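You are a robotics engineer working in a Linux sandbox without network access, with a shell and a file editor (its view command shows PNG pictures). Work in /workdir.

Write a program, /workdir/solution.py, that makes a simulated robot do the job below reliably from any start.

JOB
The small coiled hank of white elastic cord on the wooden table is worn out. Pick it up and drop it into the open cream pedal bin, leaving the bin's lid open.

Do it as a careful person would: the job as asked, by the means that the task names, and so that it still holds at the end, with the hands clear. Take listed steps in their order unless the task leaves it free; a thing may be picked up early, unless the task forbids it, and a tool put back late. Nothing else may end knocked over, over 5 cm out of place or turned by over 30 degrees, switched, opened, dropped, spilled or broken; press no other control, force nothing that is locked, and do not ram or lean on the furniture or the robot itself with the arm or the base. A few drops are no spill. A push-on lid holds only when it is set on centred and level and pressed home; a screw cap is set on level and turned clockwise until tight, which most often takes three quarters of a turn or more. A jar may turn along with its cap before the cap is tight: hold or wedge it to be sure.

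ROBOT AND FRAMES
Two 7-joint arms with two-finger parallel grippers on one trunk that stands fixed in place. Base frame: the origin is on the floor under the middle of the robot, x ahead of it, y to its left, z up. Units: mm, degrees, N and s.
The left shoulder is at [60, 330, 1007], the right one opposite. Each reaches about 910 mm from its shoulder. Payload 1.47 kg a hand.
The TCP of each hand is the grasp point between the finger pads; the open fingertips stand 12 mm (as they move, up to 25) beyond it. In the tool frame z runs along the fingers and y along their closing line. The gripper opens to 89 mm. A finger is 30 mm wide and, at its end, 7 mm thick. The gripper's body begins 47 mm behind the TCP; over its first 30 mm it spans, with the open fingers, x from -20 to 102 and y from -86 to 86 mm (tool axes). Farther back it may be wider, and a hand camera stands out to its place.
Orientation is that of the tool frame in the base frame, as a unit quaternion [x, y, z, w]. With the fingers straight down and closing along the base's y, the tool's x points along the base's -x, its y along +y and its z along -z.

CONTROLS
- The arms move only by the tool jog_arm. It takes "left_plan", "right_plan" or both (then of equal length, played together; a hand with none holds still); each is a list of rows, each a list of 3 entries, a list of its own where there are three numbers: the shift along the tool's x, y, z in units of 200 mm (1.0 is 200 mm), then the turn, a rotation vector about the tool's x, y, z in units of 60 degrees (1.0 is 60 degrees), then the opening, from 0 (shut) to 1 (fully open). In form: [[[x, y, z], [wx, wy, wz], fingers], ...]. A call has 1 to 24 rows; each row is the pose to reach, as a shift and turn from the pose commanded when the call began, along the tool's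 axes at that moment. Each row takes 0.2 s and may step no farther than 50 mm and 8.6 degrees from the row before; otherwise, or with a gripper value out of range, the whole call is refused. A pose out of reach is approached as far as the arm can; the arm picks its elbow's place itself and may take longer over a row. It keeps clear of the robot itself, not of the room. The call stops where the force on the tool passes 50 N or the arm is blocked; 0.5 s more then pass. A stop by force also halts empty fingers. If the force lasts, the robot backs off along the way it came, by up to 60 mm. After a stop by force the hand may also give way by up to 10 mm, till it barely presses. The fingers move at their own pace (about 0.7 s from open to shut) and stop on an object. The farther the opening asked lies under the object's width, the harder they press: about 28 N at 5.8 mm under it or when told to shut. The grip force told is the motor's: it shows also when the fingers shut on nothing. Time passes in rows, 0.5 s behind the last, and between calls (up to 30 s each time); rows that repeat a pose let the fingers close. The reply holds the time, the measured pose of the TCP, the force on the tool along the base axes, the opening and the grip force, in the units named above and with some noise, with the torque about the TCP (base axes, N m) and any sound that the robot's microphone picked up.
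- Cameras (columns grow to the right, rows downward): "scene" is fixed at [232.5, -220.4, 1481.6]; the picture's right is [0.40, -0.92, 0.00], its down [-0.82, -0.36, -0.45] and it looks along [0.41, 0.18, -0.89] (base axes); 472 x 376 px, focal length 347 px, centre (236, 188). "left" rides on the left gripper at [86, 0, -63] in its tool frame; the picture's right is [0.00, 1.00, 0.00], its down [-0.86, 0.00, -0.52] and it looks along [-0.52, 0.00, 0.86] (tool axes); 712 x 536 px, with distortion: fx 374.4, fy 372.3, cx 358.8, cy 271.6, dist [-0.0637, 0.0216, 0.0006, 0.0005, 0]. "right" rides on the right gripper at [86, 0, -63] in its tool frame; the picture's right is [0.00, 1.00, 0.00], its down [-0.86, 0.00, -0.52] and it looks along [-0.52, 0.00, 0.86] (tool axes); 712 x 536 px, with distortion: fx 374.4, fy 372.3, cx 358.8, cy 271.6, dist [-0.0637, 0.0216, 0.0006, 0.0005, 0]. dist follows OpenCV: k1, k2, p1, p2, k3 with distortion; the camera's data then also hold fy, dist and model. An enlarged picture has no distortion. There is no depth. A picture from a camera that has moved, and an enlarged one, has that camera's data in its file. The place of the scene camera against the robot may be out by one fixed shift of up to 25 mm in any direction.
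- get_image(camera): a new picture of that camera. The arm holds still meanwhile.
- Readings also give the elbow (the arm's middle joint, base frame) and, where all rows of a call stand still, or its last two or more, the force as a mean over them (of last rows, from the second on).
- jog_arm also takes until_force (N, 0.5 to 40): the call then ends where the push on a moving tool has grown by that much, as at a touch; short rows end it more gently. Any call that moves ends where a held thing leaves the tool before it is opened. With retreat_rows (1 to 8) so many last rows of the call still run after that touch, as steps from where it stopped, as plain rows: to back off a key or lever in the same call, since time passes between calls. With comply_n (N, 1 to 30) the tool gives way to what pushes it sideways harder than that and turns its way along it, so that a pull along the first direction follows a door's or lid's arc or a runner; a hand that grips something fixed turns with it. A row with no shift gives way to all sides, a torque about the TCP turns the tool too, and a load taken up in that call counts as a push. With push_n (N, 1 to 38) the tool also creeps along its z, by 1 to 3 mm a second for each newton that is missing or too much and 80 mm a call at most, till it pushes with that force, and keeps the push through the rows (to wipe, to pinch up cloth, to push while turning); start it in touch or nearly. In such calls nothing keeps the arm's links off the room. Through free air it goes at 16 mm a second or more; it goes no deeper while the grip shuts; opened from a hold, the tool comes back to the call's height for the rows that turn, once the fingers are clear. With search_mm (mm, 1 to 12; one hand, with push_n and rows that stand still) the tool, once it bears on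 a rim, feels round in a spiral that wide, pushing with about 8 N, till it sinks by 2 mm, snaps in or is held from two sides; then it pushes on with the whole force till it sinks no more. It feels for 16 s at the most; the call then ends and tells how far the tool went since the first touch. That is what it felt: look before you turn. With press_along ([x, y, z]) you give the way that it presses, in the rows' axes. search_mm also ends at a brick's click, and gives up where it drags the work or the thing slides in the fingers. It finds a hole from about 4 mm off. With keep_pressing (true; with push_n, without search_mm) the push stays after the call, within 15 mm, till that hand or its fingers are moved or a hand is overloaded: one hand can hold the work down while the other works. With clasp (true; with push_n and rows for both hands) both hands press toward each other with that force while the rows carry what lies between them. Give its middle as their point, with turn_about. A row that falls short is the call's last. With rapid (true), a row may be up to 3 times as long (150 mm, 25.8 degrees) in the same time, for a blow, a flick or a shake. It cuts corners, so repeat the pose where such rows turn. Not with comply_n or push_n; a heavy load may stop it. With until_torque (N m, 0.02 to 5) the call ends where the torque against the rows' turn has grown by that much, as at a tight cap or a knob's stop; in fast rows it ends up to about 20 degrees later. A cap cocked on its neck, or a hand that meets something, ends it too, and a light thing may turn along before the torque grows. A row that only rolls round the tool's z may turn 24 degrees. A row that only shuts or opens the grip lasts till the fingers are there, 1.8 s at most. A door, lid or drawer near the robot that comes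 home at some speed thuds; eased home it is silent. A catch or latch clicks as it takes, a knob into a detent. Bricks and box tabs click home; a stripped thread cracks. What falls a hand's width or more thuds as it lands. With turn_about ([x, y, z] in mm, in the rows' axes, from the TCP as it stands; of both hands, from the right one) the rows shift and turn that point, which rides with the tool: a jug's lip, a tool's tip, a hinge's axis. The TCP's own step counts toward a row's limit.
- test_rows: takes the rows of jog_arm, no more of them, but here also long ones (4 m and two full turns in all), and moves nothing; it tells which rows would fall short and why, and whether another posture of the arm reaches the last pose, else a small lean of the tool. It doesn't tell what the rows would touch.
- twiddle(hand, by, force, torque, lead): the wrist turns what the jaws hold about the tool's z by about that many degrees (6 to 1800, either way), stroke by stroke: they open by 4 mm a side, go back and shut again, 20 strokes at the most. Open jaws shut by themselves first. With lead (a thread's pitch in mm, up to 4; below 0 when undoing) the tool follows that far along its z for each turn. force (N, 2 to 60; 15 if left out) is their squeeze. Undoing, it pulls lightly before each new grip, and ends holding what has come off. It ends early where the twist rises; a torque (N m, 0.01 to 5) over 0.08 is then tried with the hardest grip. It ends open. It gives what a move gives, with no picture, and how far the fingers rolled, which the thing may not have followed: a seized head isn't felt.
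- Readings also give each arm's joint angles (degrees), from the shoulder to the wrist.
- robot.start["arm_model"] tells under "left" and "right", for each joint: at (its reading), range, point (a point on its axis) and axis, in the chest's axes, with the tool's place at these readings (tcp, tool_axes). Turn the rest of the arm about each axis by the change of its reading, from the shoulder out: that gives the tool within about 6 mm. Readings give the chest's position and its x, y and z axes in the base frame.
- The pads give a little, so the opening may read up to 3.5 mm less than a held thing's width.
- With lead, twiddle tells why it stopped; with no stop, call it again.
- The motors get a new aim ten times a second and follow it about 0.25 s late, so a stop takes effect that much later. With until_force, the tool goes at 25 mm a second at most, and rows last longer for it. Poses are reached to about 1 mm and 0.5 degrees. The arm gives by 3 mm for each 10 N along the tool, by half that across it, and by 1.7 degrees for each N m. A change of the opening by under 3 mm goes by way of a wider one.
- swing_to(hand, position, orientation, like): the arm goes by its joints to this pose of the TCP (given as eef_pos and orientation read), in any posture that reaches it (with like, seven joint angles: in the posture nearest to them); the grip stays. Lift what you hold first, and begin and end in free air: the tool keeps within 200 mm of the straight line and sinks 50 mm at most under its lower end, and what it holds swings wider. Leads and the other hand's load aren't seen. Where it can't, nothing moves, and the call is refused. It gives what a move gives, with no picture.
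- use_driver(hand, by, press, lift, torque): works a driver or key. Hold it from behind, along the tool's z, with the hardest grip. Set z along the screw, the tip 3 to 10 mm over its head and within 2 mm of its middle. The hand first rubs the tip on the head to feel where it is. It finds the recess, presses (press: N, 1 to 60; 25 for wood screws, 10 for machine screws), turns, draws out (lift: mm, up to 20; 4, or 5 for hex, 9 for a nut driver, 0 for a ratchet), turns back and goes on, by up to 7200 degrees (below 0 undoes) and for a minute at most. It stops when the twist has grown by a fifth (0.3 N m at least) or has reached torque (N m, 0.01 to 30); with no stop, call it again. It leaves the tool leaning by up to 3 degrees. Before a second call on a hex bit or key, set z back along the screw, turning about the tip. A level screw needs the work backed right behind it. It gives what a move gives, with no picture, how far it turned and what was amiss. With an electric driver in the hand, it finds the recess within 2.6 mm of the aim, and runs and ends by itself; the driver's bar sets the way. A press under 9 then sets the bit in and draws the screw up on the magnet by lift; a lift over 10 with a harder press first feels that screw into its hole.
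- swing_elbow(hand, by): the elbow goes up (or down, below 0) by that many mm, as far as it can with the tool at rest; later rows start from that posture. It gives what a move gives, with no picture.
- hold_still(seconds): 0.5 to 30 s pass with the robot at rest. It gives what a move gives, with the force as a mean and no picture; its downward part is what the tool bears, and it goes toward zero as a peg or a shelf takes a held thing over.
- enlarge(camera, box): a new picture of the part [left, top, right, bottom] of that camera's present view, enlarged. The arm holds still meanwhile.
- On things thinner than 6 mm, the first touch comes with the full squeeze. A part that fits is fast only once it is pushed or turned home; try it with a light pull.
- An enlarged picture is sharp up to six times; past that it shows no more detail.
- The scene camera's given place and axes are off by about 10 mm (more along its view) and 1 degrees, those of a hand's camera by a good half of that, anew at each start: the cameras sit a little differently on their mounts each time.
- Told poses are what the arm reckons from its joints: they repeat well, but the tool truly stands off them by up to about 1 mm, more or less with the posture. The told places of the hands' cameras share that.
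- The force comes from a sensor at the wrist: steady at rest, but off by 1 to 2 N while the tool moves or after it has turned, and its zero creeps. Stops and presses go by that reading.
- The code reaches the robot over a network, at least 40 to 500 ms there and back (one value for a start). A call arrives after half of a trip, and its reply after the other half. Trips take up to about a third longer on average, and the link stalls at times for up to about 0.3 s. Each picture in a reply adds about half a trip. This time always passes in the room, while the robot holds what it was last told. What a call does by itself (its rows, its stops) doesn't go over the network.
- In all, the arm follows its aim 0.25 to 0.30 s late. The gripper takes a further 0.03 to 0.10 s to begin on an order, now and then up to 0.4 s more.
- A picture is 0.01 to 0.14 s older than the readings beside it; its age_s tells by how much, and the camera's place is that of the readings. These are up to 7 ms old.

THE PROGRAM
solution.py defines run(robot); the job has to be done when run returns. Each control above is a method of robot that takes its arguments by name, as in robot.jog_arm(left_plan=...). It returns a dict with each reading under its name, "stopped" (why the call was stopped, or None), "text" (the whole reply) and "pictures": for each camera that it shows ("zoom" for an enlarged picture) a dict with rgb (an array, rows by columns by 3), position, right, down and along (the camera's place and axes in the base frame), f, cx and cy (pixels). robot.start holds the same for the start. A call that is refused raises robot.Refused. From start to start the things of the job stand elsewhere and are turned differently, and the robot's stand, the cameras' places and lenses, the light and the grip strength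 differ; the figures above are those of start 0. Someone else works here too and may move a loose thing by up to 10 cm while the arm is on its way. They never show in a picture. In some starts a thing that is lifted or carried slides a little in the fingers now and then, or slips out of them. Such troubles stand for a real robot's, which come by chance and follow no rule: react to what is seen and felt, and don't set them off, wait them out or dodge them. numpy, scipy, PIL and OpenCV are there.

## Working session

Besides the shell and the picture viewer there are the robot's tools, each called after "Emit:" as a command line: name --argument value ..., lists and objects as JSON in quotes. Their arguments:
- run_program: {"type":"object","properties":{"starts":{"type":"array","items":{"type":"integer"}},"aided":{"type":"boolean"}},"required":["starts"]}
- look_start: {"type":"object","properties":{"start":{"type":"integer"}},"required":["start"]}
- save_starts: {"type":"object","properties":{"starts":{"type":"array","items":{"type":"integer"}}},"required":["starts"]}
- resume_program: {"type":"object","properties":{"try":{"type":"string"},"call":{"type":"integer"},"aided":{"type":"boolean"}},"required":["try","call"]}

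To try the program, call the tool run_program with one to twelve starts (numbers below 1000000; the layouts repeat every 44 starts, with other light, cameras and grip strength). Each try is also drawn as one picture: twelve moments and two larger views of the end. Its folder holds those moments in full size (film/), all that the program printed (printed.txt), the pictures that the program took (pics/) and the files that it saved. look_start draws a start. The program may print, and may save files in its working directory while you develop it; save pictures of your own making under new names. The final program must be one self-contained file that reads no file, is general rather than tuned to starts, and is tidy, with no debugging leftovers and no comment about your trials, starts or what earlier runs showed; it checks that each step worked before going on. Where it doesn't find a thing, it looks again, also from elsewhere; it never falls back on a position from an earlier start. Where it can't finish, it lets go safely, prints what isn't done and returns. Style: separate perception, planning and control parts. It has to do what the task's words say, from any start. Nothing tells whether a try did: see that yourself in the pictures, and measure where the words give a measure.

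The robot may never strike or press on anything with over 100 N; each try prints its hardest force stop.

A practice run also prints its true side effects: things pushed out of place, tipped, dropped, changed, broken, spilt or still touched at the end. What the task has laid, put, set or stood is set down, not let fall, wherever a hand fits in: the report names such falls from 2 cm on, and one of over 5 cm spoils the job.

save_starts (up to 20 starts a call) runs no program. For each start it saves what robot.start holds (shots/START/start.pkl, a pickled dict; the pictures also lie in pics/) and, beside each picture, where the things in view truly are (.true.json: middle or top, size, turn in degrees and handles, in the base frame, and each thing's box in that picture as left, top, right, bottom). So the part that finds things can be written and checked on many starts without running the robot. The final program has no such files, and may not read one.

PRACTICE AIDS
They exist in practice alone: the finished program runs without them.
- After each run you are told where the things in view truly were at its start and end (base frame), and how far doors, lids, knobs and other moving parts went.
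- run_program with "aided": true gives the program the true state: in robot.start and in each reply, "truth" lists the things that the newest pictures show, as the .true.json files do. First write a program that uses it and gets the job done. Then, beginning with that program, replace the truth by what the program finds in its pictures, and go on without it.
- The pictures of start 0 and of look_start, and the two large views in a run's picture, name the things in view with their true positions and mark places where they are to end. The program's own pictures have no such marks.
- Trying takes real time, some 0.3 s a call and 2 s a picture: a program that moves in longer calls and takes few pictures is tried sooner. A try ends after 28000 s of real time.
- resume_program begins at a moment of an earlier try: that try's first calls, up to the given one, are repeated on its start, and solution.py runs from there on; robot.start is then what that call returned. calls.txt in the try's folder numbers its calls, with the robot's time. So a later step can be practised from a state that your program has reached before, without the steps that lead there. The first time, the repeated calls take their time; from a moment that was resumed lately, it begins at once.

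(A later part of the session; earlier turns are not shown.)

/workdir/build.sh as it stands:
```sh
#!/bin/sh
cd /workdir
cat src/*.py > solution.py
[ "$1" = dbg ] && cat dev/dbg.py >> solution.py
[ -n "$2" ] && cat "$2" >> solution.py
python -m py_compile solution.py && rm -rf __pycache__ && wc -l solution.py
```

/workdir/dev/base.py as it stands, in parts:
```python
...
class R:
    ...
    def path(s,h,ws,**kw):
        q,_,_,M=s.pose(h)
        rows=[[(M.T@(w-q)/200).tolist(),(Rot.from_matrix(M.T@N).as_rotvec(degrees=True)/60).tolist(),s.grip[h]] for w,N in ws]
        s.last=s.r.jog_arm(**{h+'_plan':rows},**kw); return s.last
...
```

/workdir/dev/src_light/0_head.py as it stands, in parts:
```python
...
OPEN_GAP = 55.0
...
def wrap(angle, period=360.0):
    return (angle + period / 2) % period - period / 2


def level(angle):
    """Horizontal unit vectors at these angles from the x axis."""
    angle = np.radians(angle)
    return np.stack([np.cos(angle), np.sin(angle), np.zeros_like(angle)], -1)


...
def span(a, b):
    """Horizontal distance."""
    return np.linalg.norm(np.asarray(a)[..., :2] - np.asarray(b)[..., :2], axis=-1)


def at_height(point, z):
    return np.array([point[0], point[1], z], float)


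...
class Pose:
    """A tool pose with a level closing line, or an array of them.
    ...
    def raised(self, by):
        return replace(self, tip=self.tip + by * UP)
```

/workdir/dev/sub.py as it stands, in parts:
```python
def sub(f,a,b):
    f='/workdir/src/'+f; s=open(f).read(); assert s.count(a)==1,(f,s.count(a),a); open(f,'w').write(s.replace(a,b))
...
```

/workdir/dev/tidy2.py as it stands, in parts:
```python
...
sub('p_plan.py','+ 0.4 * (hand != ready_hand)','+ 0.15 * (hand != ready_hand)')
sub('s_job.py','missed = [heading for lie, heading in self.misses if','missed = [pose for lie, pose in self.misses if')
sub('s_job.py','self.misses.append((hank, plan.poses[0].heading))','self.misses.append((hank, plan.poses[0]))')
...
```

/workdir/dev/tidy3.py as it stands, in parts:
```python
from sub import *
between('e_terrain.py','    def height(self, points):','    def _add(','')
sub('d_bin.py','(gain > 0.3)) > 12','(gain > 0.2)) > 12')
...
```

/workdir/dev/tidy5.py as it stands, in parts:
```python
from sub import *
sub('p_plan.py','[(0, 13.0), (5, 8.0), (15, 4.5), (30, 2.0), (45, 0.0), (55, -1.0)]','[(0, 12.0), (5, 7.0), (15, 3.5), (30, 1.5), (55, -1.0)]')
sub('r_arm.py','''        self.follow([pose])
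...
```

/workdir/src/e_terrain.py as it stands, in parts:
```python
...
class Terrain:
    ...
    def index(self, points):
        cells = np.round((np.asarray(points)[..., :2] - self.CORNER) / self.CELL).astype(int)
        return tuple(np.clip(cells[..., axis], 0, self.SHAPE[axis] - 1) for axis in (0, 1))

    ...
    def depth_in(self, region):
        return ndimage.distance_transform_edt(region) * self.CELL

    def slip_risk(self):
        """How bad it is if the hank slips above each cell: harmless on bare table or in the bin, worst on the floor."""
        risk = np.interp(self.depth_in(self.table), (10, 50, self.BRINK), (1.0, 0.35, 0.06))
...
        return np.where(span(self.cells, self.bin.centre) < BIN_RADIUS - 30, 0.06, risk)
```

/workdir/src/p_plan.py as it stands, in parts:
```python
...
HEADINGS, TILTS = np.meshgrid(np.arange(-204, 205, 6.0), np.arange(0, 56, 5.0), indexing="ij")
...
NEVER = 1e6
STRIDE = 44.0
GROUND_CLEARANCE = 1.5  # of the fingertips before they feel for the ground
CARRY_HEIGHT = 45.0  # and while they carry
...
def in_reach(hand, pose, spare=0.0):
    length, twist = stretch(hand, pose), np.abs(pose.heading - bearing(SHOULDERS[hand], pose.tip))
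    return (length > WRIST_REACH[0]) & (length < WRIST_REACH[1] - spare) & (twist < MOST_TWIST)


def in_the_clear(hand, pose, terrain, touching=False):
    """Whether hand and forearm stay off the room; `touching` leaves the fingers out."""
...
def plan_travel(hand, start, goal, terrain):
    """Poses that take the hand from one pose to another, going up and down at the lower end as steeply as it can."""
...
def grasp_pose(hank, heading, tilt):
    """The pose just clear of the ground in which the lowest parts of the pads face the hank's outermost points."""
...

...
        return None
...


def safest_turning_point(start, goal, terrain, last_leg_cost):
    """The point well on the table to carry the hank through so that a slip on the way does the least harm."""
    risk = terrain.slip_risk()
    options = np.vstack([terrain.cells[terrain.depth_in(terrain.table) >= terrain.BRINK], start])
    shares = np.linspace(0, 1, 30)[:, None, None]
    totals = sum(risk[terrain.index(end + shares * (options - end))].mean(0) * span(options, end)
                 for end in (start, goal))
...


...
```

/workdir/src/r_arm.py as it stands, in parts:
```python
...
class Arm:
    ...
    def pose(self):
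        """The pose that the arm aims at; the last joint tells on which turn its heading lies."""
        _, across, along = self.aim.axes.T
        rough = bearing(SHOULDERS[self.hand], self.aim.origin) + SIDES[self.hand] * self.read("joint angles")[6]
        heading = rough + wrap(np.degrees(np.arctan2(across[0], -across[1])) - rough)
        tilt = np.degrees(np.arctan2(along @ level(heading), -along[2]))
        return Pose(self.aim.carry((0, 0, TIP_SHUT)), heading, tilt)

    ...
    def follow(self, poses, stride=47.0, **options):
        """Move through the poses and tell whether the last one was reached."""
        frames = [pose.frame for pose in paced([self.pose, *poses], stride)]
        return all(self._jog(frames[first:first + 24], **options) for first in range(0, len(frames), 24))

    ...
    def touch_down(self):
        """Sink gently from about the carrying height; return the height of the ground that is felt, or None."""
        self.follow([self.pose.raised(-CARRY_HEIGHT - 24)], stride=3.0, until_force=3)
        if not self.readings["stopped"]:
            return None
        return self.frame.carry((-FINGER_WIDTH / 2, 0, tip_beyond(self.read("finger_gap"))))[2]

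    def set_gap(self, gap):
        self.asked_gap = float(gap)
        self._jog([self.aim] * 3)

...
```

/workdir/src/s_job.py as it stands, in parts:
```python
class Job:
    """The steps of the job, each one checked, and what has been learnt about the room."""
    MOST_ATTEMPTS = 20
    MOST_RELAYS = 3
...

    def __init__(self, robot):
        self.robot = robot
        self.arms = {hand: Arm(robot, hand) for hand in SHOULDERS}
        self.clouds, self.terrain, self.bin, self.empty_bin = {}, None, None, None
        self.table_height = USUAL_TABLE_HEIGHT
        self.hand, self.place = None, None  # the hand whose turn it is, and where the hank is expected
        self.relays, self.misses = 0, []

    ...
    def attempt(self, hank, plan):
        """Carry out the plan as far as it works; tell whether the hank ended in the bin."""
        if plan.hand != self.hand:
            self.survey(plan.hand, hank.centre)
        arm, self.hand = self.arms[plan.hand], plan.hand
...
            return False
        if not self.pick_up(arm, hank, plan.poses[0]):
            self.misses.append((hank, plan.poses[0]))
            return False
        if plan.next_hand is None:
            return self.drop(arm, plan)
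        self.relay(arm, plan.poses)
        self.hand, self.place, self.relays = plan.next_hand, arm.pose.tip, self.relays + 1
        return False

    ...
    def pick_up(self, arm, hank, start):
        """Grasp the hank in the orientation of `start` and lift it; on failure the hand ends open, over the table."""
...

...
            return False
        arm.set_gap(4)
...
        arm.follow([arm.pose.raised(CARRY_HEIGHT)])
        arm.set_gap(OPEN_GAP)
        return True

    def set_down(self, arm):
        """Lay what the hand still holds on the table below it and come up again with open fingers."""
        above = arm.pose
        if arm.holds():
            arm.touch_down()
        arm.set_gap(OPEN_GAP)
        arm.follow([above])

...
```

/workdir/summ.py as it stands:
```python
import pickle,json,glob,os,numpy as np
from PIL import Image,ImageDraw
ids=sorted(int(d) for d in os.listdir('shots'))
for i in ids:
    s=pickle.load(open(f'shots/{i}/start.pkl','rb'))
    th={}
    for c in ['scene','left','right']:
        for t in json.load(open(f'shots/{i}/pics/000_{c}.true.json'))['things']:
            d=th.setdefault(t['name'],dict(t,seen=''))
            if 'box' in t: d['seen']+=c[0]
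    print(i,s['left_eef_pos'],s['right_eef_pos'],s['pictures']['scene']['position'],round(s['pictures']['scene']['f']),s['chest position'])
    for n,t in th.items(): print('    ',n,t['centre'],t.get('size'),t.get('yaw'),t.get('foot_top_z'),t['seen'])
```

```bash
cd /workdir && ./build.sh; for d in runs/061_start*; do echo "== $d"; cat $d/res.txt; done
```

```text
1186 solution.py
== runs/061_start101
home [570.   20.  746.3] -6.824932455070893
1 s1 EDGE  15.1/0 LOST t2.3
2 s-1 EDGE  25.2/5 22.9/0 LOST t6.7
halt the hank was found neither on the table nor in the bin
== runs/061_start103
home [510.  310.  750.4] 150.0
0 F 0 0 2 3 -> 8.4/20 FLAT  6.5/16 4.0/0 LOST t7.5
1 s-1 EDGE  27.2/7 27.2/7 27.2/8 27.2/7 KEPT t13.6
2 s-1 EDGE  26.8/8 23.2/0 LOST t6.1
3 F 0 1 2 2 -> 9.1/13 none 3.6
4 F 0 0 2 3 -> 9.7/18 FLAT  6.8/11 6.8/11 6.8/11 6.8/12 KEPT t15.0
5 F 0 0 2 3 -> 9.7/18 FLAT  3.2/0 LOST t2.7
6 s-1 EDGE  21.7/0 LOST t3.8
7 s1 EDGE  22.8/0 LOST t3.1
8 F 0 3 5 -> 7.6/15 none 4.8
9 F -0 2 5 -> 0.0/0 none 4.0
10 F 0 2 4 -> 3.2/4 none 4.0
11 F 0 2 2 0 -> 10.4/16 FLAT  3.6/0 LOST t3.7
12 F 0 2 3 3 -> 9.7/16 FLAT  6.5/8 6.5/9 6.5/8 6.5/8 KEPT t15.1
13 s-1 EDGE  24.9/7 24.9/7 21.7/0 LOST t9.3
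14 F -0 2 4 -> 10.4/16 FLAT  6.8/8 6.8/8 3.2/0 LOST t11.6
15 F 0 2 3 2 -> 6.5/6 FLAT  3.2/0 LOST t4.2
16 s-1 EDGE  25.3/8 22.0/0 LOST t6.1
17 F -0 1 4 -> 4.0/4 none 4.0
== runs/061_start15
home [530.  380.  745.1] 136.01470508735443
0 s1 EDGE  25.2/6 22.3/0 LOST t6.6
1 F 0 1 3 2 -> 6.5/6 FLAT  6.5/6 6.5/6 3.6/0 LOST t11.1
2 F -0 0 2 0 -> 6.5/7 FLAT  3.1/0 LOST t3.8
3 F 0 2 4 -> 9.1/16 none 3.6
4 s-1 EDGE  22.1/0 LOST t3.8
5 F 0 2 3 4 -> 6.5/7 FLAT  6.5/7 6.5/7 6.5/7 6.5/7 KEPT t14.4
6 F 1 2 3 4 -> 6.5/6 FLAT  3.6/0 LOST t3.4
7 F 0 2 3 3 -> 7.9/17 FLAT  4.1/0 LOST t3.5
8 s-1 EDGE  25.2/8 25.2/8 22.1/0 LOST t10.2
9 F 0 2 2 3 -> 8.9/14 FLAT  6.5/8 6.5/8 4.1/0 LOST t11.8
10 F 0 1 2 3 -> 6.5/5 FLAT  4.3/0 LOST t2.6
11 F -0 0 4 -> 1.9/3 none 3.6
12 F 0 2 5 -> 9.1/16 FLAT  2.9/0 LOST t2.7
13 s1 EDGE  26.9/8 23.5/0 LOST t6.0
14 F 0 2 4 -> 9.6/18 FLAT  6.5/10 6.5/10 6.5/10 6.5/10 KEPT t14.3
15 s1 EDGE  25.2/7 25.2/8 25.2/8 22.1/0 LOST t12.5
16 F 0 2 3 4 -> 6.5/11 FLAT  6.5/11 6.5/12 6.5/12 6.5/11 KEPT t14.2
17 s-1 EDGE  21.6/0 LOST t3.2
== runs/061_start21
home [640.  400.  748.4] 90.13094456142484
1 s1 EDGE  26.2/0 LOST t2.1
2 s1 EDGE  22.8/0 LOST t3.6
3 F 0 0 2 0 -> 16.7/23 held 16.7
4 F 0 1 2 3 -> 6.5/6 FLAT  6.5/6 6.5/6 6.5/6 6.5/6 KEPT t13.0
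5 s-1 EDGE  25.1/7 25.1/6 25.1/7 25.1/7 KEPT t12.4
6 s-1 EDGE  24.7/5 25.1/5 25.1/5 25.1/6 KEPT t13.6
7 s-1 EDGE  25.1/10 22.0/0 LOST t6.3
8 F 1 2 4 -> 9.5/18 FLAT  6.1/11 6.1/11 6.1/11 6.1/11 KEPT t14.4
9 F 0 2 2 3 -> 6.5/6 FLAT  6.5/6 4.2/0 LOST t6.3
10 s1 EDGE  28.1/7 28.1/8 28.1/8 28.1/7 KEPT t12.8
11 F 0 1 2 3 -> 6.5/7 FLAT  6.5/7 6.5/7 6.5/7 6.5/7 KEPT t13.9
12 F -0 1 2 2 -> 6.5/7 FLAT  3.4/0 LOST t3.1
13 F 0 0 2 3 -> 8.7/21 FLAT  4.2/0 LOST t2.9
14 F 0 1 2 4 -> 6.5/15 none 4.2
15 F 0 1 2 4 -> 9.9/18 FLAT  6.5/9 6.5/9 6.5/9 6.5/9 KEPT t13.7
16 F 0 2 3 4 -> 6.5/7 FLAT  3.0/0 LOST t3.3
17 s-1 EDGE  25.1/8 25.1/8 25.1/8 25.1/8 KEPT t12.7
== runs/061_start3
home [410. 480. 747.] 140.0
1 F 0 2 5 -> 3.9/4 none 3.9
2 F -0 2 2 3 -> 6.4/5 FLAT  3.7/0 LOST t3.9
3 s-1 EDGE  25.3/6 25.3/6 25.3/6 25.3/6 KEPT t12.5
4 s-1 EDGE  25.5/8 25.5/8 25.5/8 25.5/8 KEPT t12.3
5 s-1 EDGE  25.3/7 25.3/8 25.3/7 25.3/7 KEPT t12.1
6 s-1 EDGE  23.2/0 LOST t3.3
7 F 0 2 3 3 -> 8.7/18 FLAT  3.9/0 LOST t2.5
8 s-1 EDGE  25.3/7 25.3/6 25.3/5 25.3/6 KEPT t12.0
9 s-1 EDGE  22.3/0 LOST t3.3
10 F 0 2 2 3 -> 8.1/11 FLAT  6.4/7 6.4/7 6.4/8 6.4/7 KEPT t12.5
11 F 1 2 4 -> 9.9/18 FLAT  6.9/9 2.8/0 LOST t5.1
12 F 0 2 2 3 -> 9.7/15 FLAT  7.1/9 7.1/9 7.1/9 7.1/8 KEPT t12.5
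13 F 0 2 2 3 -> 9.2/19 FLAT  6.9/13 6.4/13 6.4/13 6.4/12 KEPT t12.7
14 F -0 0 2 3 -> 7.6/22 FLAT  3.7/0 LOST t2.8
15 s-1 EDGE  25.3/7 25.3/7 25.3/7 25.3/8 KEPT t12.2
16 s-1 EDGE  24.8/7 21.6/0 LOST t6.1
17 F -0 1 2 4 -> 9.9/19 FLAT  2.8/0 LOST t3.2
== runs/061_start89
home [530.  250.  747.2] 130.384048104053
1 F 0 2 2 4 -> 6.4/27 FLAT  5.6/4 4.0/0 LOST t7.9
2 s-1 EDGE  25.3/8 21.6/0 LOST t6.8
3 s-1 EDGE  25.3/8 24.0/2 22.1/0 LOST t7.3
4 s-1 EDGE  22.1/0 LOST t2.8
5 s-1 EDGE  25.6/6 22.4/0 LOST t6.7
6 s-1 EDGE  24.8/7 24.8/7 24.8/6 21.6/0 LOST t11.6
7 F 0 2 2 0 -> 16.8/28 held 16.8
8 F 0 1 3 3 -> 9.6/14 FLAT  6.4/8 6.4/7 6.4/7 6.4/7 KEPT t13.2
9 s-1 EDGE  25.3/7 25.3/8 22.1/0 LOST t8.9
10 s-1 EDGE  22.1/0 LOST t3.2
11 s-1 EDGE  24.8/7 24.8/7 24.8/7 24.8/7 KEPT t12.1
12 s-1 EDGE  22.1/0 LOST t3.1
13 s-1 EDGE  25.3/8 25.3/7 22.1/0 LOST t8.8
14 s-1 EDGE  24.3/5 24.3/6 22.1/0 LOST t8.3
15 s1 EDGE  23.2/0 LOST t3.3
16 s1 EDGE  23.2/0 LOST t1.3
17 s-1 EDGE  25.3/8 21.6/0 LOST t6.1
```

```bash
cd /workdir
cat dev/sub.py; python - <<'E'
import sys; sys.path.insert(0,'dev')
from sub import *
sub('e_terrain.py','''        risk += 0.15 * (self.table & ~self.bare)
''','''        risk += self.table * np.interp(self.depth_in(self.bare | ~self.table), (20, 60), (0.2, 0))
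''')
sub('p_plan.py','''    return at_height(options[(totals + last_leg_cost * span(options, goal)).argmin()], start[2])
''','''    totals += 2 * STRIDE * risk[terrain.index(options)] + last_leg_cost * span(options, goal)
    return at_height(options[totals.argmin()], start[2])
''')
sub('p_plan.py','''def safest_turning_point(''','''def plan_nudge(hand, hank, terrain):
    """The poses behind and beyond the hank between which the fingers push it toward open table, or None."""
    directions = np.arange(0, 360, 15.0)
    room = terrain.depth_in(terrain.bare)[terrain.index(hank.centre + 60 * level(directions))]
    direction, middle = directions[room.argmax()], grasp_pose(hank, HEADINGS, TILTS)
    ends = [replace(middle, tip=middle.tip + by * level(direction)) for by in (-28, 22)]
    possible = np.all([in_reach(hand, end) & in_the_clear(hand, end, terrain, touching=True) for end in ends], axis=0)
    if room.max() < 25 or not possible.any():
        return None
    costs = TILTS + np.abs(wrap(HEADINGS + 90 - direction, 180)) / 3
    best = np.unravel_index(np.where(possible, costs, NEVER).argmin(), costs.shape)
    return [Pose(end.tip[best], HEADINGS[best], TILTS[best]) for end in ends]


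def safest_turning_point(''')
sub('s_job.py','''    MOST_RELAYS = 3
''','''    MOST_RELAYS = 3
    MOST_MISSES = 2  # at one place, before the hank is nudged
''')
sub('s_job.py','''        if not self.pick_up(arm, hank, plan.poses[0]):
''','''        misses_here = sum(span(lie.centre, hank.centre) < 12 for lie, _ in self.misses)
        if misses_here >= self.MOST_MISSES and self.nudge(arm, hank):
            self.misses.clear()
            return False
        if not self.pick_up(arm, hank, plan.poses[0]):
''')
sub('s_job.py','''    def set_down(self, arm):
''','''    def nudge(self, arm, hank):
        """Push the hank off whatever it leans on, so that it lies flat; tell whether the fingers could get at it."""
        sweep = plan_nudge(arm.hand, hank, self.terrain)
        way = sweep and plan_travel(arm.hand, arm.pose, sweep[0].raised(CARRY_HEIGHT), self.terrain)
        if not (way and arm.follow(way)):
            return False
        arm.set_gap(4)
        if arm.touch_down() is not None and arm.follow([arm.pose.raised(GROUND_CLEARANCE)]):
            arm.follow([replace(sweep[1], tip=at_height(sweep[1].tip, arm.pose.tip[2]))], stride=4.0, until_force=4)
        arm.follow([arm.pose.raised(CARRY_HEIGHT)])
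        arm.set_gap(OPEN_GAP)
        return True

    def set_down(self, arm):
''')
E
sed -i "s/'pick_up','set_down'/'pick_up','nudge','set_down'/" dev/dbg.py
cat > dev/xres.py <<'E'

# ---- resume shim: robot.start of a resumed try may lack pictures
_run0=_run
def _run(robot):
    st=dict(robot.start); st['pictures']=dict(st.get('pictures') or {})
    for c in ('left','right','scene'):
        if c not in st['pictures']: st['pictures'][c]=robot.get_image(camera=c)['pictures'][c]
    robot.start=st; _run0(robot)
E
./build.sh dbg dev/xres.py; sed -n '427,431p' runs/058_start138/calls.txt | cut -c1-120
```

```text
def sub(f,a,b):
    f='/workdir/src/'+f; s=open(f).read(); assert s.count(a)==1,(f,s.count(a),a); open(f,'w').write(s.replace(a,b))
def between(f,a,b,new):
    f='/workdir/src/'+f; s=open(f).read(); i=s.index(a); j=s.index(b,i+1) if b else len(s); open(f,'w').write(s[:i]+new+s[j:])
1285 solution.py
427 657.4 s jog_arm
428 659.3 s jog_arm
429 661.0 s jog_arm
430 663.5 s jog_arm
431 665.4 s swing_to
```

Emit:
resume_program --try "058_start138" --call 429

```text
start 138: the program ran to its end; ended at 1113 s after 280 calls; force stops 0; side effects: none; picture: runs/062_start138/film.png
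truly, at the start (base frame, mm): elastic cord hank middle [718.0, 149.0, 753.0], turned -60.0 degrees; pedal bin middle [619.0, -290.0, 172.0], turned -144.0 degrees
truly, at the end (base frame, mm): elastic cord hank middle [561.0, -249.0, 27.0], turned -15.0 degrees; pedal bin middle [619.0, -290.0, 172.0], turned -144.0 degrees
truly, parts that move: pedal bin lid turns from 0 (shut) to 94 (open) degrees: 94 at the start, 94 to 94 on the way, 94 at the end; left craft cupboard door turns from 0 (shut) to 108 (open) degrees: 0 at the start, 0 to 0 on the way, 0 at the end; pedal turns from 0 (shut) to 6 (open) degrees: -0 at the start, -0 to -0 on the way, -0 at the end
Done: the hank lies in the bin.
```

```bash
cd /workdir; python dev/summ.py 62 | cut -c1-200; grep -A22 "^nudge(" runs/062_start138/trace.txt | grep "#\|nudge" | cut -c1-150 | head -24
```

```text
062_start138 surveys 16 
     772,-45,758 l>r c0.61 h-54 t30 z800 t30 PICKFAIL 
     773,-45,758 r>r c0.53 h-12 t20 z800 t20 PICKFAIL 
     772,-45,759 l>r c0.68 h-78 t40 z801 t40 
     760,-35,751 l>r c0.62 h-54 t25 z793 t25 pinch 20.3/0.0! PICKFAIL 
     759,-35,752 l>r c0.64 h-42 t35 z794 t35 pinch 26.4/6.7 LEFT@[744.6, -38.4, 814.3] 
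     750,-0,751 l>r c0.55 h-24 t15 z793 t15 pinch 25.2/6.8 
     683,66,752 r c0.14 h24 t10 z380 t0 pinch 25.5/6.3 LEFT@[620.4, -283.4, 460.4] DROPFAIL band+
nudge(left, Hank([772.1 -45.3 759.5] yaw -106 side -1 sc 0.52)) ...
    #86 t796.0 jog_arm left n9 [784.5, -70.2, 833.6] ask 55.0 gap 54.8 gf 0.1 F [0.6, -1.1, 0.1] el [ 309.  173. 1052.]  
  #87 t798.5 jog_arm left n3 [783.9, -69.8, 831.3] ask 4.0 gap 4.9 gf 0.0 F [0.1, -0.5, 0.2] el [ 309.  173. 1051.]  
      #88 t802.3 jog_arm left n24 [783.1, -69.6, 790.8] ask 4.0 gap 4.9 gf 0.1 F [0.1, -0.3, 0.6] el [ 311.  172. 1031.] stopped in row 16 (left hand)
    #89 t803.2 jog_arm left n1 [783.0, -69.5, 791.8] ask 4.0 gap 4.9 gf 0.0 F [0.3, 0.0, 0.2] el [ 311.  172. 1032.]  
    #90 t806.5 jog_arm left n13 [760.4, -26.0, 792.0] ask 4.0 gap 4.9 gf 0.0 F [-0.4, -0.3, -0.2] el [ 297.  183. 1110.]  
    #91 t808.2 jog_arm left n1 [760.7, -26.2, 835.3] ask 4.0 gap 4.9 gf 0.0 F [-0.3, 0.0, -0.4] el [ 289.  186. 1131.]  
  #92 t810.6 jog_arm left n3 [760.5, -26.1, 837.7] ask 55.0 gap 54.5 gf 0.0 F [0.0, 0.0, 0.0] el [ 289.  187. 1132.]  
nudge -> True
      #93 t813.1 jog_arm left n8 [707.9, 4.8, 1097.8] ask 55.0 gap 54.5 gf 0.1 F [-0.7, -0.4, 0.2] el [ 228.  249. 1239.]  
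    #94 t814.0 swing_to left n0 [712.5, 20.2, 1096.3] ask 0.0 gap 54.5 gf 0.1 F [-0.3, -0.4, -0.6] el [ 228.  256. 1241.]  
    #95 t815.8 hold_still left n0 [712.8, 19.5, 1097.4] ask 0.0 gap 54.5 gf 0.0 F [-0.2, -0.1, 0.1] el [ 229.  256. 1241.]  
```

```bash
cd /workdir; ./build.sh dbg
```

```text
1277 solution.py
```

Emit:
run_program --starts '[144,145,146,147,148,149,150,151,152,153,154,155]'

```text
start 144: the program ran to its end; ended at 171 s after 90 calls; force stops 0; side effects: none; picture: runs/063_start144/film.png
truly, at the start (base frame, mm): elastic cord hank middle [821.0, 285.0, 753.0], turned -13.0 degrees; pedal bin middle [416.0, -187.0, 172.0], turned -79.0 degrees
truly, at the end (base frame, mm): elastic cord hank middle [423.0, -164.0, 26.0], turned -4.0 degrees; pedal bin middle [416.0, -187.0, 172.0], turned -80.0 degrees
truly, parts that move: pedal bin lid turns from 0 (shut) to 94 (open) degrees: 94 at the start, 94 to 94 on the way, 94 at the end; pedal turns from 0 (shut) to 6 (open) degrees: -0 at the start, -0 to -0 on the way, -0 at the end; left craft cupboard door turns from 0 (shut) to 108 (open) degrees: 0 at the start, 0 to 0 on the way, 0 at the end
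Done: the hank lies in the bin.

start 145: the program ran to its end; ended at 559 s after 356 calls; force stops 0; side effects: elastic hank was dropped, not set down; picture: runs/063_start145/film.png
truly, at the start (base frame, mm): elastic cord hank middle [759.0, 61.0, 753.0], turned 98.0 degrees; pedal bin middle [729.0, -303.0, 172.0], turned 151.0 degrees
truly, at the end (base frame, mm): elastic cord hank middle [697.0, -345.0, 27.0], turned 125.0 degrees; pedal bin middle [729.0, -303.0, 172.0], turned 151.0 degrees
truly, parts that move: die press lever turns from 0 (shut) to 36 (open) degrees: -0 at the start, -0 to -0 on the way, -0 at the end; pedal bin lid turns from 0 (shut) to 94 (open) degrees: 93.6 at the start, 93.6 to 93.6 on the way, 93.6 at the end; left craft cupboard door turns from 0 (shut) to 108 (open) degrees: -0 at the start, -0 to -0 on the way, -0 at the end
Done: the hank lies in the bin.

start 146: the program ran to its end; ended at 108 s after 73 calls; force stops 0; side effects: none; picture: runs/063_start146/film.png
truly, at the start (base frame, mm): elastic cord hank middle [728.0, 27.0, 753.0], turned 136.0 degrees; pedal bin middle [581.0, -199.0, 172.0], turned -85.0 degrees; sponge middle [875.0, -479.0, 816.0]
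truly, at the end (base frame, mm): elastic cord hank middle [635.0, -238.0, 26.0], turned 99.0 degrees; pedal bin middle [581.0, -199.0, 172.0], turned -85.0 degrees
truly, parts that move: pedal bin lid turns from 0 (shut) to 94 (open) degrees: 94 at the start, 94 to 94 on the way, 94 at the end; left craft cupboard door turns from 0 (shut) to 108 (open) degrees: 0 at the start, 0 to 0 on the way, 0 at the end
Done: the hank lies in the bin.

start 147: the program ran to its end; ended at 154 s after 94 calls; force stops 0; side effects: none; picture: runs/063_start147/film.png
truly, at the start (base frame, mm): elastic cord hank middle [452.0, 266.0, 753.0], turned 1.0 degrees; pedal bin middle [531.0, -401.0, 172.0], turned 128.0 degrees; cotton square middle [675.0, 34.0, 763.0], its own corners [[571.0, 135.0, 764.0], [569.0, -58.0, 763.0], [766.0, -61.0, 763.0], [768.0, 133.0, 763.0]], 100% lying open; wool pressing mat middle [680.0, 38.0, 756.0], turned -90.0 degrees; stiff felt square middle [715.0, 225.0, 751.0], turned -96.0 degrees; die press lever middle [756.0, 330.0, 881.0], turned to -0.0 degrees (shut 0.0, open 36.0); stiff felt square middle [783.0, 225.0, 751.0], turned -87.0 degrees
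truly, at the end (base frame, mm): elastic cord hank middle [498.0, -406.0, 26.0], turned -3.0 degrees; pedal bin middle [531.0, -401.0, 172.0], turned 128.0 degrees
truly, parts that move: die press lever turns from 0 (shut) to 36 (open) degrees: -0 at the start, -0 to -0 on the way, -0 at the end; pedal bin lid turns from 0 (shut) to 94 (open) degrees: 94 at the start, 94 to 94 on the way, 94 at the end; left craft cupboard door turns from 0 (shut) to 108 (open) degrees: 0 at the start, 0 to 0 on the way, 0 at the end; pedal turns from 0 (shut) to 6 (open) degrees: -0 at the start, -0 to -0 on the way, -0 at the end
Done: the hank lies in the bin.

start 148: the program ran to its end; ended at 283 s after 164 calls; force stops 0; side effects: none; picture: runs/063_start148/film.png
truly, at the start (base frame, mm): elastic cord hank middle [909.0, 168.0, 753.0], turned -164.0 degrees; pedal bin middle [606.0, -255.0, 172.0], turned -69.0 degrees
truly, at the end (base frame, mm): elastic cord hank middle [506.0, -251.0, 26.0], turned 26.0 degrees; pedal bin middle [606.0, -255.0, 172.0], turned -69.0 degrees
truly, parts that move: pedal bin lid turns from 0 (shut) to 94 (open) degrees: 94 at the start, 94 to 94 on the way, 94 at the end; left craft cupboard door turns from 0 (shut) to 108 (open) degrees: 0 at the start, 0 to 0 on the way, 0 at the end; pedal turns from 0 (shut) to 6 (open) degrees: -0 at the start, -0 to -0 on the way, -0 at the end
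Done: the hank lies in the bin.

start 149: the program ran to its end; ended at 181 s after 124 calls; force stops 0; side effects: none; picture: runs/063_start149/film.png
truly, at the start (base frame, mm): elastic cord hank middle [906.0, 287.0, 753.0], turned -4.0 degrees; pedal bin middle [465.0, -297.0, 172.0], turned 87.0 degrees
truly, at the end (base frame, mm): elastic cord hank middle [408.0, -273.0, 27.0], turned -28.0 degrees; pedal bin middle [465.0, -297.0, 172.0], turned 87.0 degrees
truly, parts that move: pedal bin lid turns from 0 (shut) to 94 (open) degrees: 94 at the start, 94 to 94 on the way, 94 at the end; left craft cupboard door turns from 0 (shut) to 108 (open) degrees: 0 at the start, 0 to 0 on the way, 0 at the end
Done: the hank lies in the bin.

start 150: the program ran to its end; ended at 280 s after 191 calls; force stops 0; side effects: elastic hank on the floor; picture: runs/063_start150/film.png
truly, at the start (base frame, mm): elastic cord hank middle [791.0, 227.0, 753.0], turned 121.0 degrees; pedal bin middle [397.0, 86.0, 172.0], turned 10.0 degrees
truly, at the end (base frame, mm): elastic cord hank middle [774.0, 907.0, 2.0], turned 51.0 degrees; pedal bin middle [397.0, 86.0, 172.0], turned 10.0 degrees
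truly, parts that move: pedal bin lid turns from 0 (shut) to 94 (open) degrees: 94 at the start, 94 to 94 on the way, 94 at the end
Done: the hank lies in the bin.

start 151: the program ran to its end; ended at 186 s after 120 calls; force stops 0; side effects: none; picture: runs/063_start151/film.png
truly, at the start (base frame, mm): elastic cord hank middle [798.0, 105.0, 753.0], turned 140.0 degrees; pedal bin middle [560.0, -130.0, 172.0], turned 112.0 degrees
truly, at the end (base frame, mm): elastic cord hank middle [619.0, -77.0, 26.0], turned -132.0 degrees; pedal bin middle [560.0, -130.0, 172.0], turned 112.0 degrees
truly, parts that move: die press lever turns from 0 (shut) to 36 (open) degrees: -0 at the start, -0 to -0 on the way, -0 at the end; pedal bin lid turns from 0 (shut) to 94 (open) degrees: 94 at the start, 94 to 94 on the way, 94 at the end; pedal turns from 0 (shut) to 6 (open) degrees: -0 at the start, -0 to -0 on the way, -0 at the end
Done: the hank lies in the bin.

start 152: the program ran to its end; ended at 120 s after 82 calls; force stops 0; side effects: none; picture: runs/063_start152/film.png
truly, at the start (base frame, mm): elastic cord hank middle [735.0, 221.0, 753.0], turned -144.0 degrees; pedal bin middle [501.0, -144.0, 172.0], turned 116.0 degrees
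truly, at the end (base frame, mm): elastic cord hank middle [488.0, -148.0, 27.0], turned -79.0 degrees; pedal bin middle [501.0, -144.0, 172.0], turned 116.0 degrees
truly, parts that move: pedal bin lid turns from 0 (shut) to 94 (open) degrees: 94 at the start, 94 to 94 on the way, 94 at the end
Done: the hank lies in the bin.

start 153: the program ran to its end; ended at 152 s after 86 calls; force stops 0; side effects: none; picture: runs/063_start153/film.png
truly, at the start (base frame, mm): elastic cord hank middle [737.0, 348.0, 753.0], turned -48.0 degrees; pedal bin middle [433.0, -171.0, 172.0], turned -109.0 degrees
truly, at the end (base frame, mm): elastic cord hank middle [441.0, -146.0, 26.0], turned -46.0 degrees; pedal bin middle [433.0, -171.0, 172.0], turned -109.0 degrees
truly, parts that move: pedal bin lid turns from 0 (shut) to 94 (open) degrees: 94 at the start, 94 to 94 on the way, 94 at the end; pedal turns from 0 (shut) to 6 (open) degrees: -0 at the start, -0 to -0 on the way, -0 at the end
Done: the hank lies in the bin.

start 154: the program ran to its end; ended at 248 s after 166 calls; force stops 0; side effects: none; picture: runs/063_start154/film.png
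truly, at the start (base frame, mm): elastic cord hank middle [832.0, 256.0, 753.0], turned -76.0 degrees; pedal bin middle [518.0, -262.0, 172.0], turned 105.0 degrees
truly, at the end (base frame, mm): elastic cord hank middle [478.0, -292.0, 26.0], turned 26.0 degrees; pedal bin middle [518.0, -262.0, 172.0], turned 105.0 degrees
truly, parts that move: pedal bin lid turns from 0 (shut) to 94 (open) degrees: 94 at the start, 94 to 94 on the way, 94 at the end; left craft cupboard door turns from 0 (shut) to 108 (open) degrees: 0 at the start, 0 to 0 on the way, 0 at the end; pedal turns from 0 (shut) to 6 (open) degrees: -0 at the start, -0 to -0 on the way, -0 at the end
Done: the hank lies in the bin.

start 155: the program ran to its end; ended at 205 s after 116 calls; force stops 0; side effects: none; picture: runs/063_start155/film.png
truly, at the start (base frame, mm): elastic cord hank middle [536.0, 265.0, 753.0], turned -23.0 degrees; pedal bin middle [630.0, -326.0, 172.0], turned -176.0 degrees; cotton square middle [725.0, -16.0, 763.0], its own corners [[621.0, 85.0, 764.0], [619.0, -108.0, 763.0], [816.0, -111.0, 763.0], [818.0, 83.0, 763.0]], 100% lying open; wool pressing mat middle [730.0, -12.0, 756.0], turned -90.0 degrees; die press lever middle [806.0, 280.0, 881.0], turned to -0.0 degrees (shut 0.0, open 36.0); stiff felt square middle [765.0, 175.0, 751.0], turned -96.0 degrees
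truly, at the end (base frame, mm): elastic cord hank middle [603.0, -368.0, 27.0], turned 46.0 degrees; pedal bin middle [630.0, -326.0, 172.0], turned -176.0 degrees
truly, parts that move: die press lever turns from 0 (shut) to 36 (open) degrees: -0 at the start, -0 to -0 on the way, -0 at the end; pedal bin lid turns from 0 (shut) to 94 (open) degrees: 94 at the start, 94 to 94 on the way, 94 at the end; left craft cupboard door turns from 0 (shut) to 108 (open) degrees: 0 at the start, 0 to 0 on the way, 0 at the end; pedal turns from 0 (shut) to 6 (open) degrees: -0 at the start, -0 to -0 on the way, -0 at the end
Done: the hank lies in the bin.
```

```bash
cd /workdir; python dev/summ.py 63 | cut -c1-200
```

```text
063_start144 surveys 5 
     819,288,747 l>l c0.36 h-36 t15 z789 t15 PICKFAIL 
     884,344,749 l c1.66 h-36 t40 z380 t5 pinch 24.8/7.9 band+ ok
063_start145 surveys 16 
     761,64,755 r>r c0.54 h66 t30 z796 t30 pinch 25.3/6.9 
     709,-31,753 r c0.18 h24 t5 z380 t25 pinch 25.3/7.6 LEFT@[813.4, -137.4, 818.6] DROPFAIL 
     792,-120,763 r c0.33 h-6 t15 z380 t25 pinch 24.9/7.0 LEFT@[839.7, -156.5, 826.2] DROPFAIL 
     833,-163,767 r>r c0.57 h-42 t40 z809 t40 pinch 24.0/6.4 
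     707,-36,754 r c0.13 h18 t5 z380 t25 pinch 25.5/8.4 LEFT@[840.4, -158.2, 819.3] DROPFAIL 
     847,-160,766 r>r c0.62 h-36 t40 z808 t40 pinch 19.1/4.1! PICKFAIL 
     842,-158,767 r>r c0.67 h-6 t25 z809 t25 pinch 18.5/6.9 
     681,-5,752 r c0.12 h30 t0 z380 t25 pinch 25.3/8.4 LEFT@[723.0, -291.1, 678.2] DROPFAIL band+
063_start146 surveys 4 
     726,25,750 l c0.74 h-72 t10 z466 t35 pinch 25.6/6.4 band+ ok
063_start147 surveys 6 
     451,269,754 r c0.49 h-24 t10 z380 t5 PICKFAIL 
     385,311,754 r c0.44 h-18 t10 z380 t5 pinch 25.2/7.6 band+ ok
063_start148 surveys 7 
     907,165,751 l>r c0.60 h-6 t45 z793 t45 pinch 25.2/8.1 
     723,26,754 r c0.22 h24 t15 z380 t0 pinch 25.2/6.2 LEFT@[712.1, -96.5, 834.4] DROPFAIL 
     740,-87,753 r c0.07 h12 t5 z380 t0 pinch 25.2/7.9 band+ ok
063_start149 surveys 6 
     902,290,749 l>l c0.90 h-24 t40 z791 t40 PICKFAIL 
     897,206,748 l>l c0.89 h-36 t45 z790 t45 pinch 23.9/7.5 
     709,114,751 l c0.64 h-18 t10 z466 t30 pinch 25.2/7.3 band+ ok
063_start150 surveys 10 
     791,225,753 l>l c0.50 h-78 t20 z795 t20 PICKFAIL 
     848,254,753 l>l c0.45 h-54 t30 z795 t30 pinch 24.1/6.4 LEFT@[774.7, 180.1, 817.2] 
     752,180,754 l>l c0.40 h-48 t0 z796 t0 pinch 28.3/6.5 
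     688,111,754 l c0.10 h-24 t0 z380 t5 pinch 25.2/7.0 LEFT@[550.1, 92.4, 818.9] DROPFAIL band- cord+
063_start151 surveys 6 
     794,109,749 l>l c0.52 h-60 t20 z791 t20 PICKFAIL 
     791,203,749 l>l c0.60 h-78 t20 z791 t20 pinch 24.8/7.9 
     707,270,751 l c0.10 h-6 t0 z380 t20 pinch 26.0/6.8 band+ ok
063_start152 surveys 6 
     736,223,748 l c0.17 h0 t0 z380 t10 pinch 27.2/6.7 LEFT@[498.1, -137.1, 665.4] LEFT@[498.2, -137.2, 665.6] DROPFAIL band+
063_start153 surveys 5 
     735,344,749 l c0.21 h-72 t0 z380 t5 PICKFAIL 
     672,318,749 l c0.16 h-72 t0 z380 t5 pinch 25.2/7.5 band+ ok
063_start154 surveys 7 
     830,256,755 l>r c0.53 h54 t35 z797 t35 PICKFAIL 
     769,178,755 l>r c0.53 h54 t10 z796 t10 pinch 27.6/7.9 
     678,59,752 r c0.16 h24 t10 z380 t5 pinch 25.2/8.0 LEFT@[725.1, 18.6, 818.5] LEFT@[725.0, 18.6, 818.4] DROPFAIL 
     679,60,755 r c0.18 h18 t10 z380 t5 pinch 25.2/7.4 band+ ok
063_start155 surveys 5 
     534,264,750 l>r c0.45 h-54 t0 z792 t0 pinch 25.2/8.0 
     488,-65,750 r c0.05 h30 t0 z380 t0 pinch 25.6/8.1 band+ ok
```

```bash
cd /workdir; cat src/d_bin.py; grep -n "enlarge\|cord_has\|band_shows" runs/063_start150/trace.txt | cut -c1-160; ls dev | tr '\n' ' '
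```

```text
@dataclass
class Bin:
    centre: np.ndarray  # the middle of the rim
    lid_side: float = None  # bearing of the upright lid from there; None where furniture hides it

    @property
    def rim(self):
        return self.centre + BIN_RADIUS * level(np.arange(0, 360, 3.0))

    @property
    def bottom(self):
        return at_height(self.centre, BIN_BOTTOM + HANK_THICKNESS / 2)

    @property
    def lid_edge(self):
        if self.lid_side is None:
            return np.empty((0, 3))
        turn = np.radians(np.arange(-20, 201, 3))[:, None]
        middle = at_height(self.centre + LID_OFFSET * level(self.lid_side), LID_LEVEL)
        return middle + BIN_RADIUS * (np.cos(turn) * level(self.lid_side + 90) + np.sin(turn) * UP)


def bin_mouths(view, around, radius, least_score):
    """Middles of dark discs as wide and as high as the bin's mouth, the most convincing first."""
    step, pad = 4.0, 40
    grid = level_grid(at_height(around, BIN_HEIGHT), radius + pad * step, step)
    shown = view.shows(grid)
    light = np.log(cv2.GaussianBlur(view.colours(grid).mean(2), (0, 0), 0.7) + 8)
    dark = np.clip((np.log(np.percentile(view.rgb, 85)) - light - 0.7) / 0.6, 0, 1)

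    def beside(image, angle, distance):
        x, y = pad + np.round(level(angle)[:2] * distance / step).astype(int)
        return image[y:y + len(image) - 2 * pad, x:x + len(image) - 2 * pad]

    total, count = 0.0, 0
    for angle in np.arange(0, 360, 7.5):
        inside = np.max([beside(light, angle, BIN_RADIUS - inset) for inset in (14, 24)], axis=0)
        outside = np.max([beside(light, angle, BIN_RADIUS + outset) for outset in (-2, 2, 8)], axis=0)
        visible = beside(shown, angle, BIN_RADIUS - 24) & beside(shown, angle, BIN_RADIUS + 8)
        total = total + visible * np.clip((outside - inside) / 0.7, 0, 1) * beside(dark, angle, BIN_RADIUS - 19)
        count = count + visible
    scores = cv2.GaussianBlur(total / np.maximum(count, 30), (0, 0), 0.8)
    peaks = (scores == ndimage.maximum_filter(scores, 41)) & (scores > least_score)
    return list(grid[pad:-pad, pad:-pad][peaks][np.argsort(-scores[peaks])])


def confirm_bin(centre, points):
    """The bin with its lid's side, if the surface points show a raised rim round this mouth."""
    near = points[span(points, centre) < 2 * BIN_RADIUS]
    on_rim = (np.abs(span(near, centre) - BIN_RADIUS) < 25) & (np.abs(near[:, 2] - BIN_HEIGHT) < 60)
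    if on_rim.sum() < 300:
        return None
    weights = (1, 1, 0.4)
    raised = cKDTree(near[near[:, 2] > BIN_HEIGHT + 50] * weights)

    def support(option):
        return np.clip(1 - raised.query(option.lid_edge * weights)[0] / 40, 0, 1).mean()

    best = max((Bin(centre, float(side)) for side in range(0, 360, 3)), key=support)
    return best if support(best) > 0.4 else Bin(centre)


def band_shows_in(bin_, view):
    return len(pink_spots(view, bin_.bottom, BIN_RADIUS, 1, 0.18)) > 0


def cord_has_come_into(bin_, before, after):
    """Whether something bright has appeared on the bin's bottom, off the shiny bar, between views from one place."""
    grid = level_grid(bin_.bottom, BIN_RADIUS, 0.5)
    old, new = (cv2.GaussianBlur(np.log(view.colours(grid).mean(2) + 8), (0, 0), 1.0) for view in (before, after))
    inside = (span(grid, bin_.bottom) < BIN_RADIUS - 5) & before.shows(grid) & after.shows(grid)
    widened = cv2.dilate(old, np.ones((5, 5)))
    dull, gain = widened < np.median(old) + 0.4, new - widened - np.median(new - old)
    return np.count_nonzero(inside & dull & (gain > 0.2)) > 40


34:  #22 enlarge {'camera': 'left', 'box': [274, 201, 421, 313]} 
39:  #25 enlarge {'camera': 'scene', 'box': [144, 309, 223, 372]} 
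339:    #190 enlarge {'camera': 'left', 'box': [274, 200, 424, 312]} 
340:    band_shows_in(Bin([402.  88. 345.] 102.0)) -> False
341:    cord_has_come_into(Bin([402.  88. 345.] 102.0)) -> True
base.py cam.py dbg.py e1.py e10.py e11.py e12.py e13.py e14.py e15.py e2.py e3.py e4.py e5.py e6.py e7.py e8.py e9.py gaps.py ld.py lib.py picks.sh pinches.py pz.py replay.py shots.py src_042 src_light sub.py summ.py t1.py t10.py t11.py t12.py t13.py t14.py t15.py t16.py t17.py t18.py t19.py t2.py t20.py t21.py t22.py t23.py t3.py t30.py t31.py t32.py t33.pkl t33.py t34.py t35.py t36.py t37.py t38.pkl t38.py t39.py t4.py t40.py t41.py t42.py t43.py t44.py t45.py t46.py t5.py t6.py t7.py t8.py t9.py tidy1.py tidy2.py tidy3.py tidy4.py tidy5.py truth.py x1.py x10.py x11.py x12.py x13.py x14.py x2.py x3.py x4.py x5.py x6.py x7.py x8.py x9.py xres.py 
```

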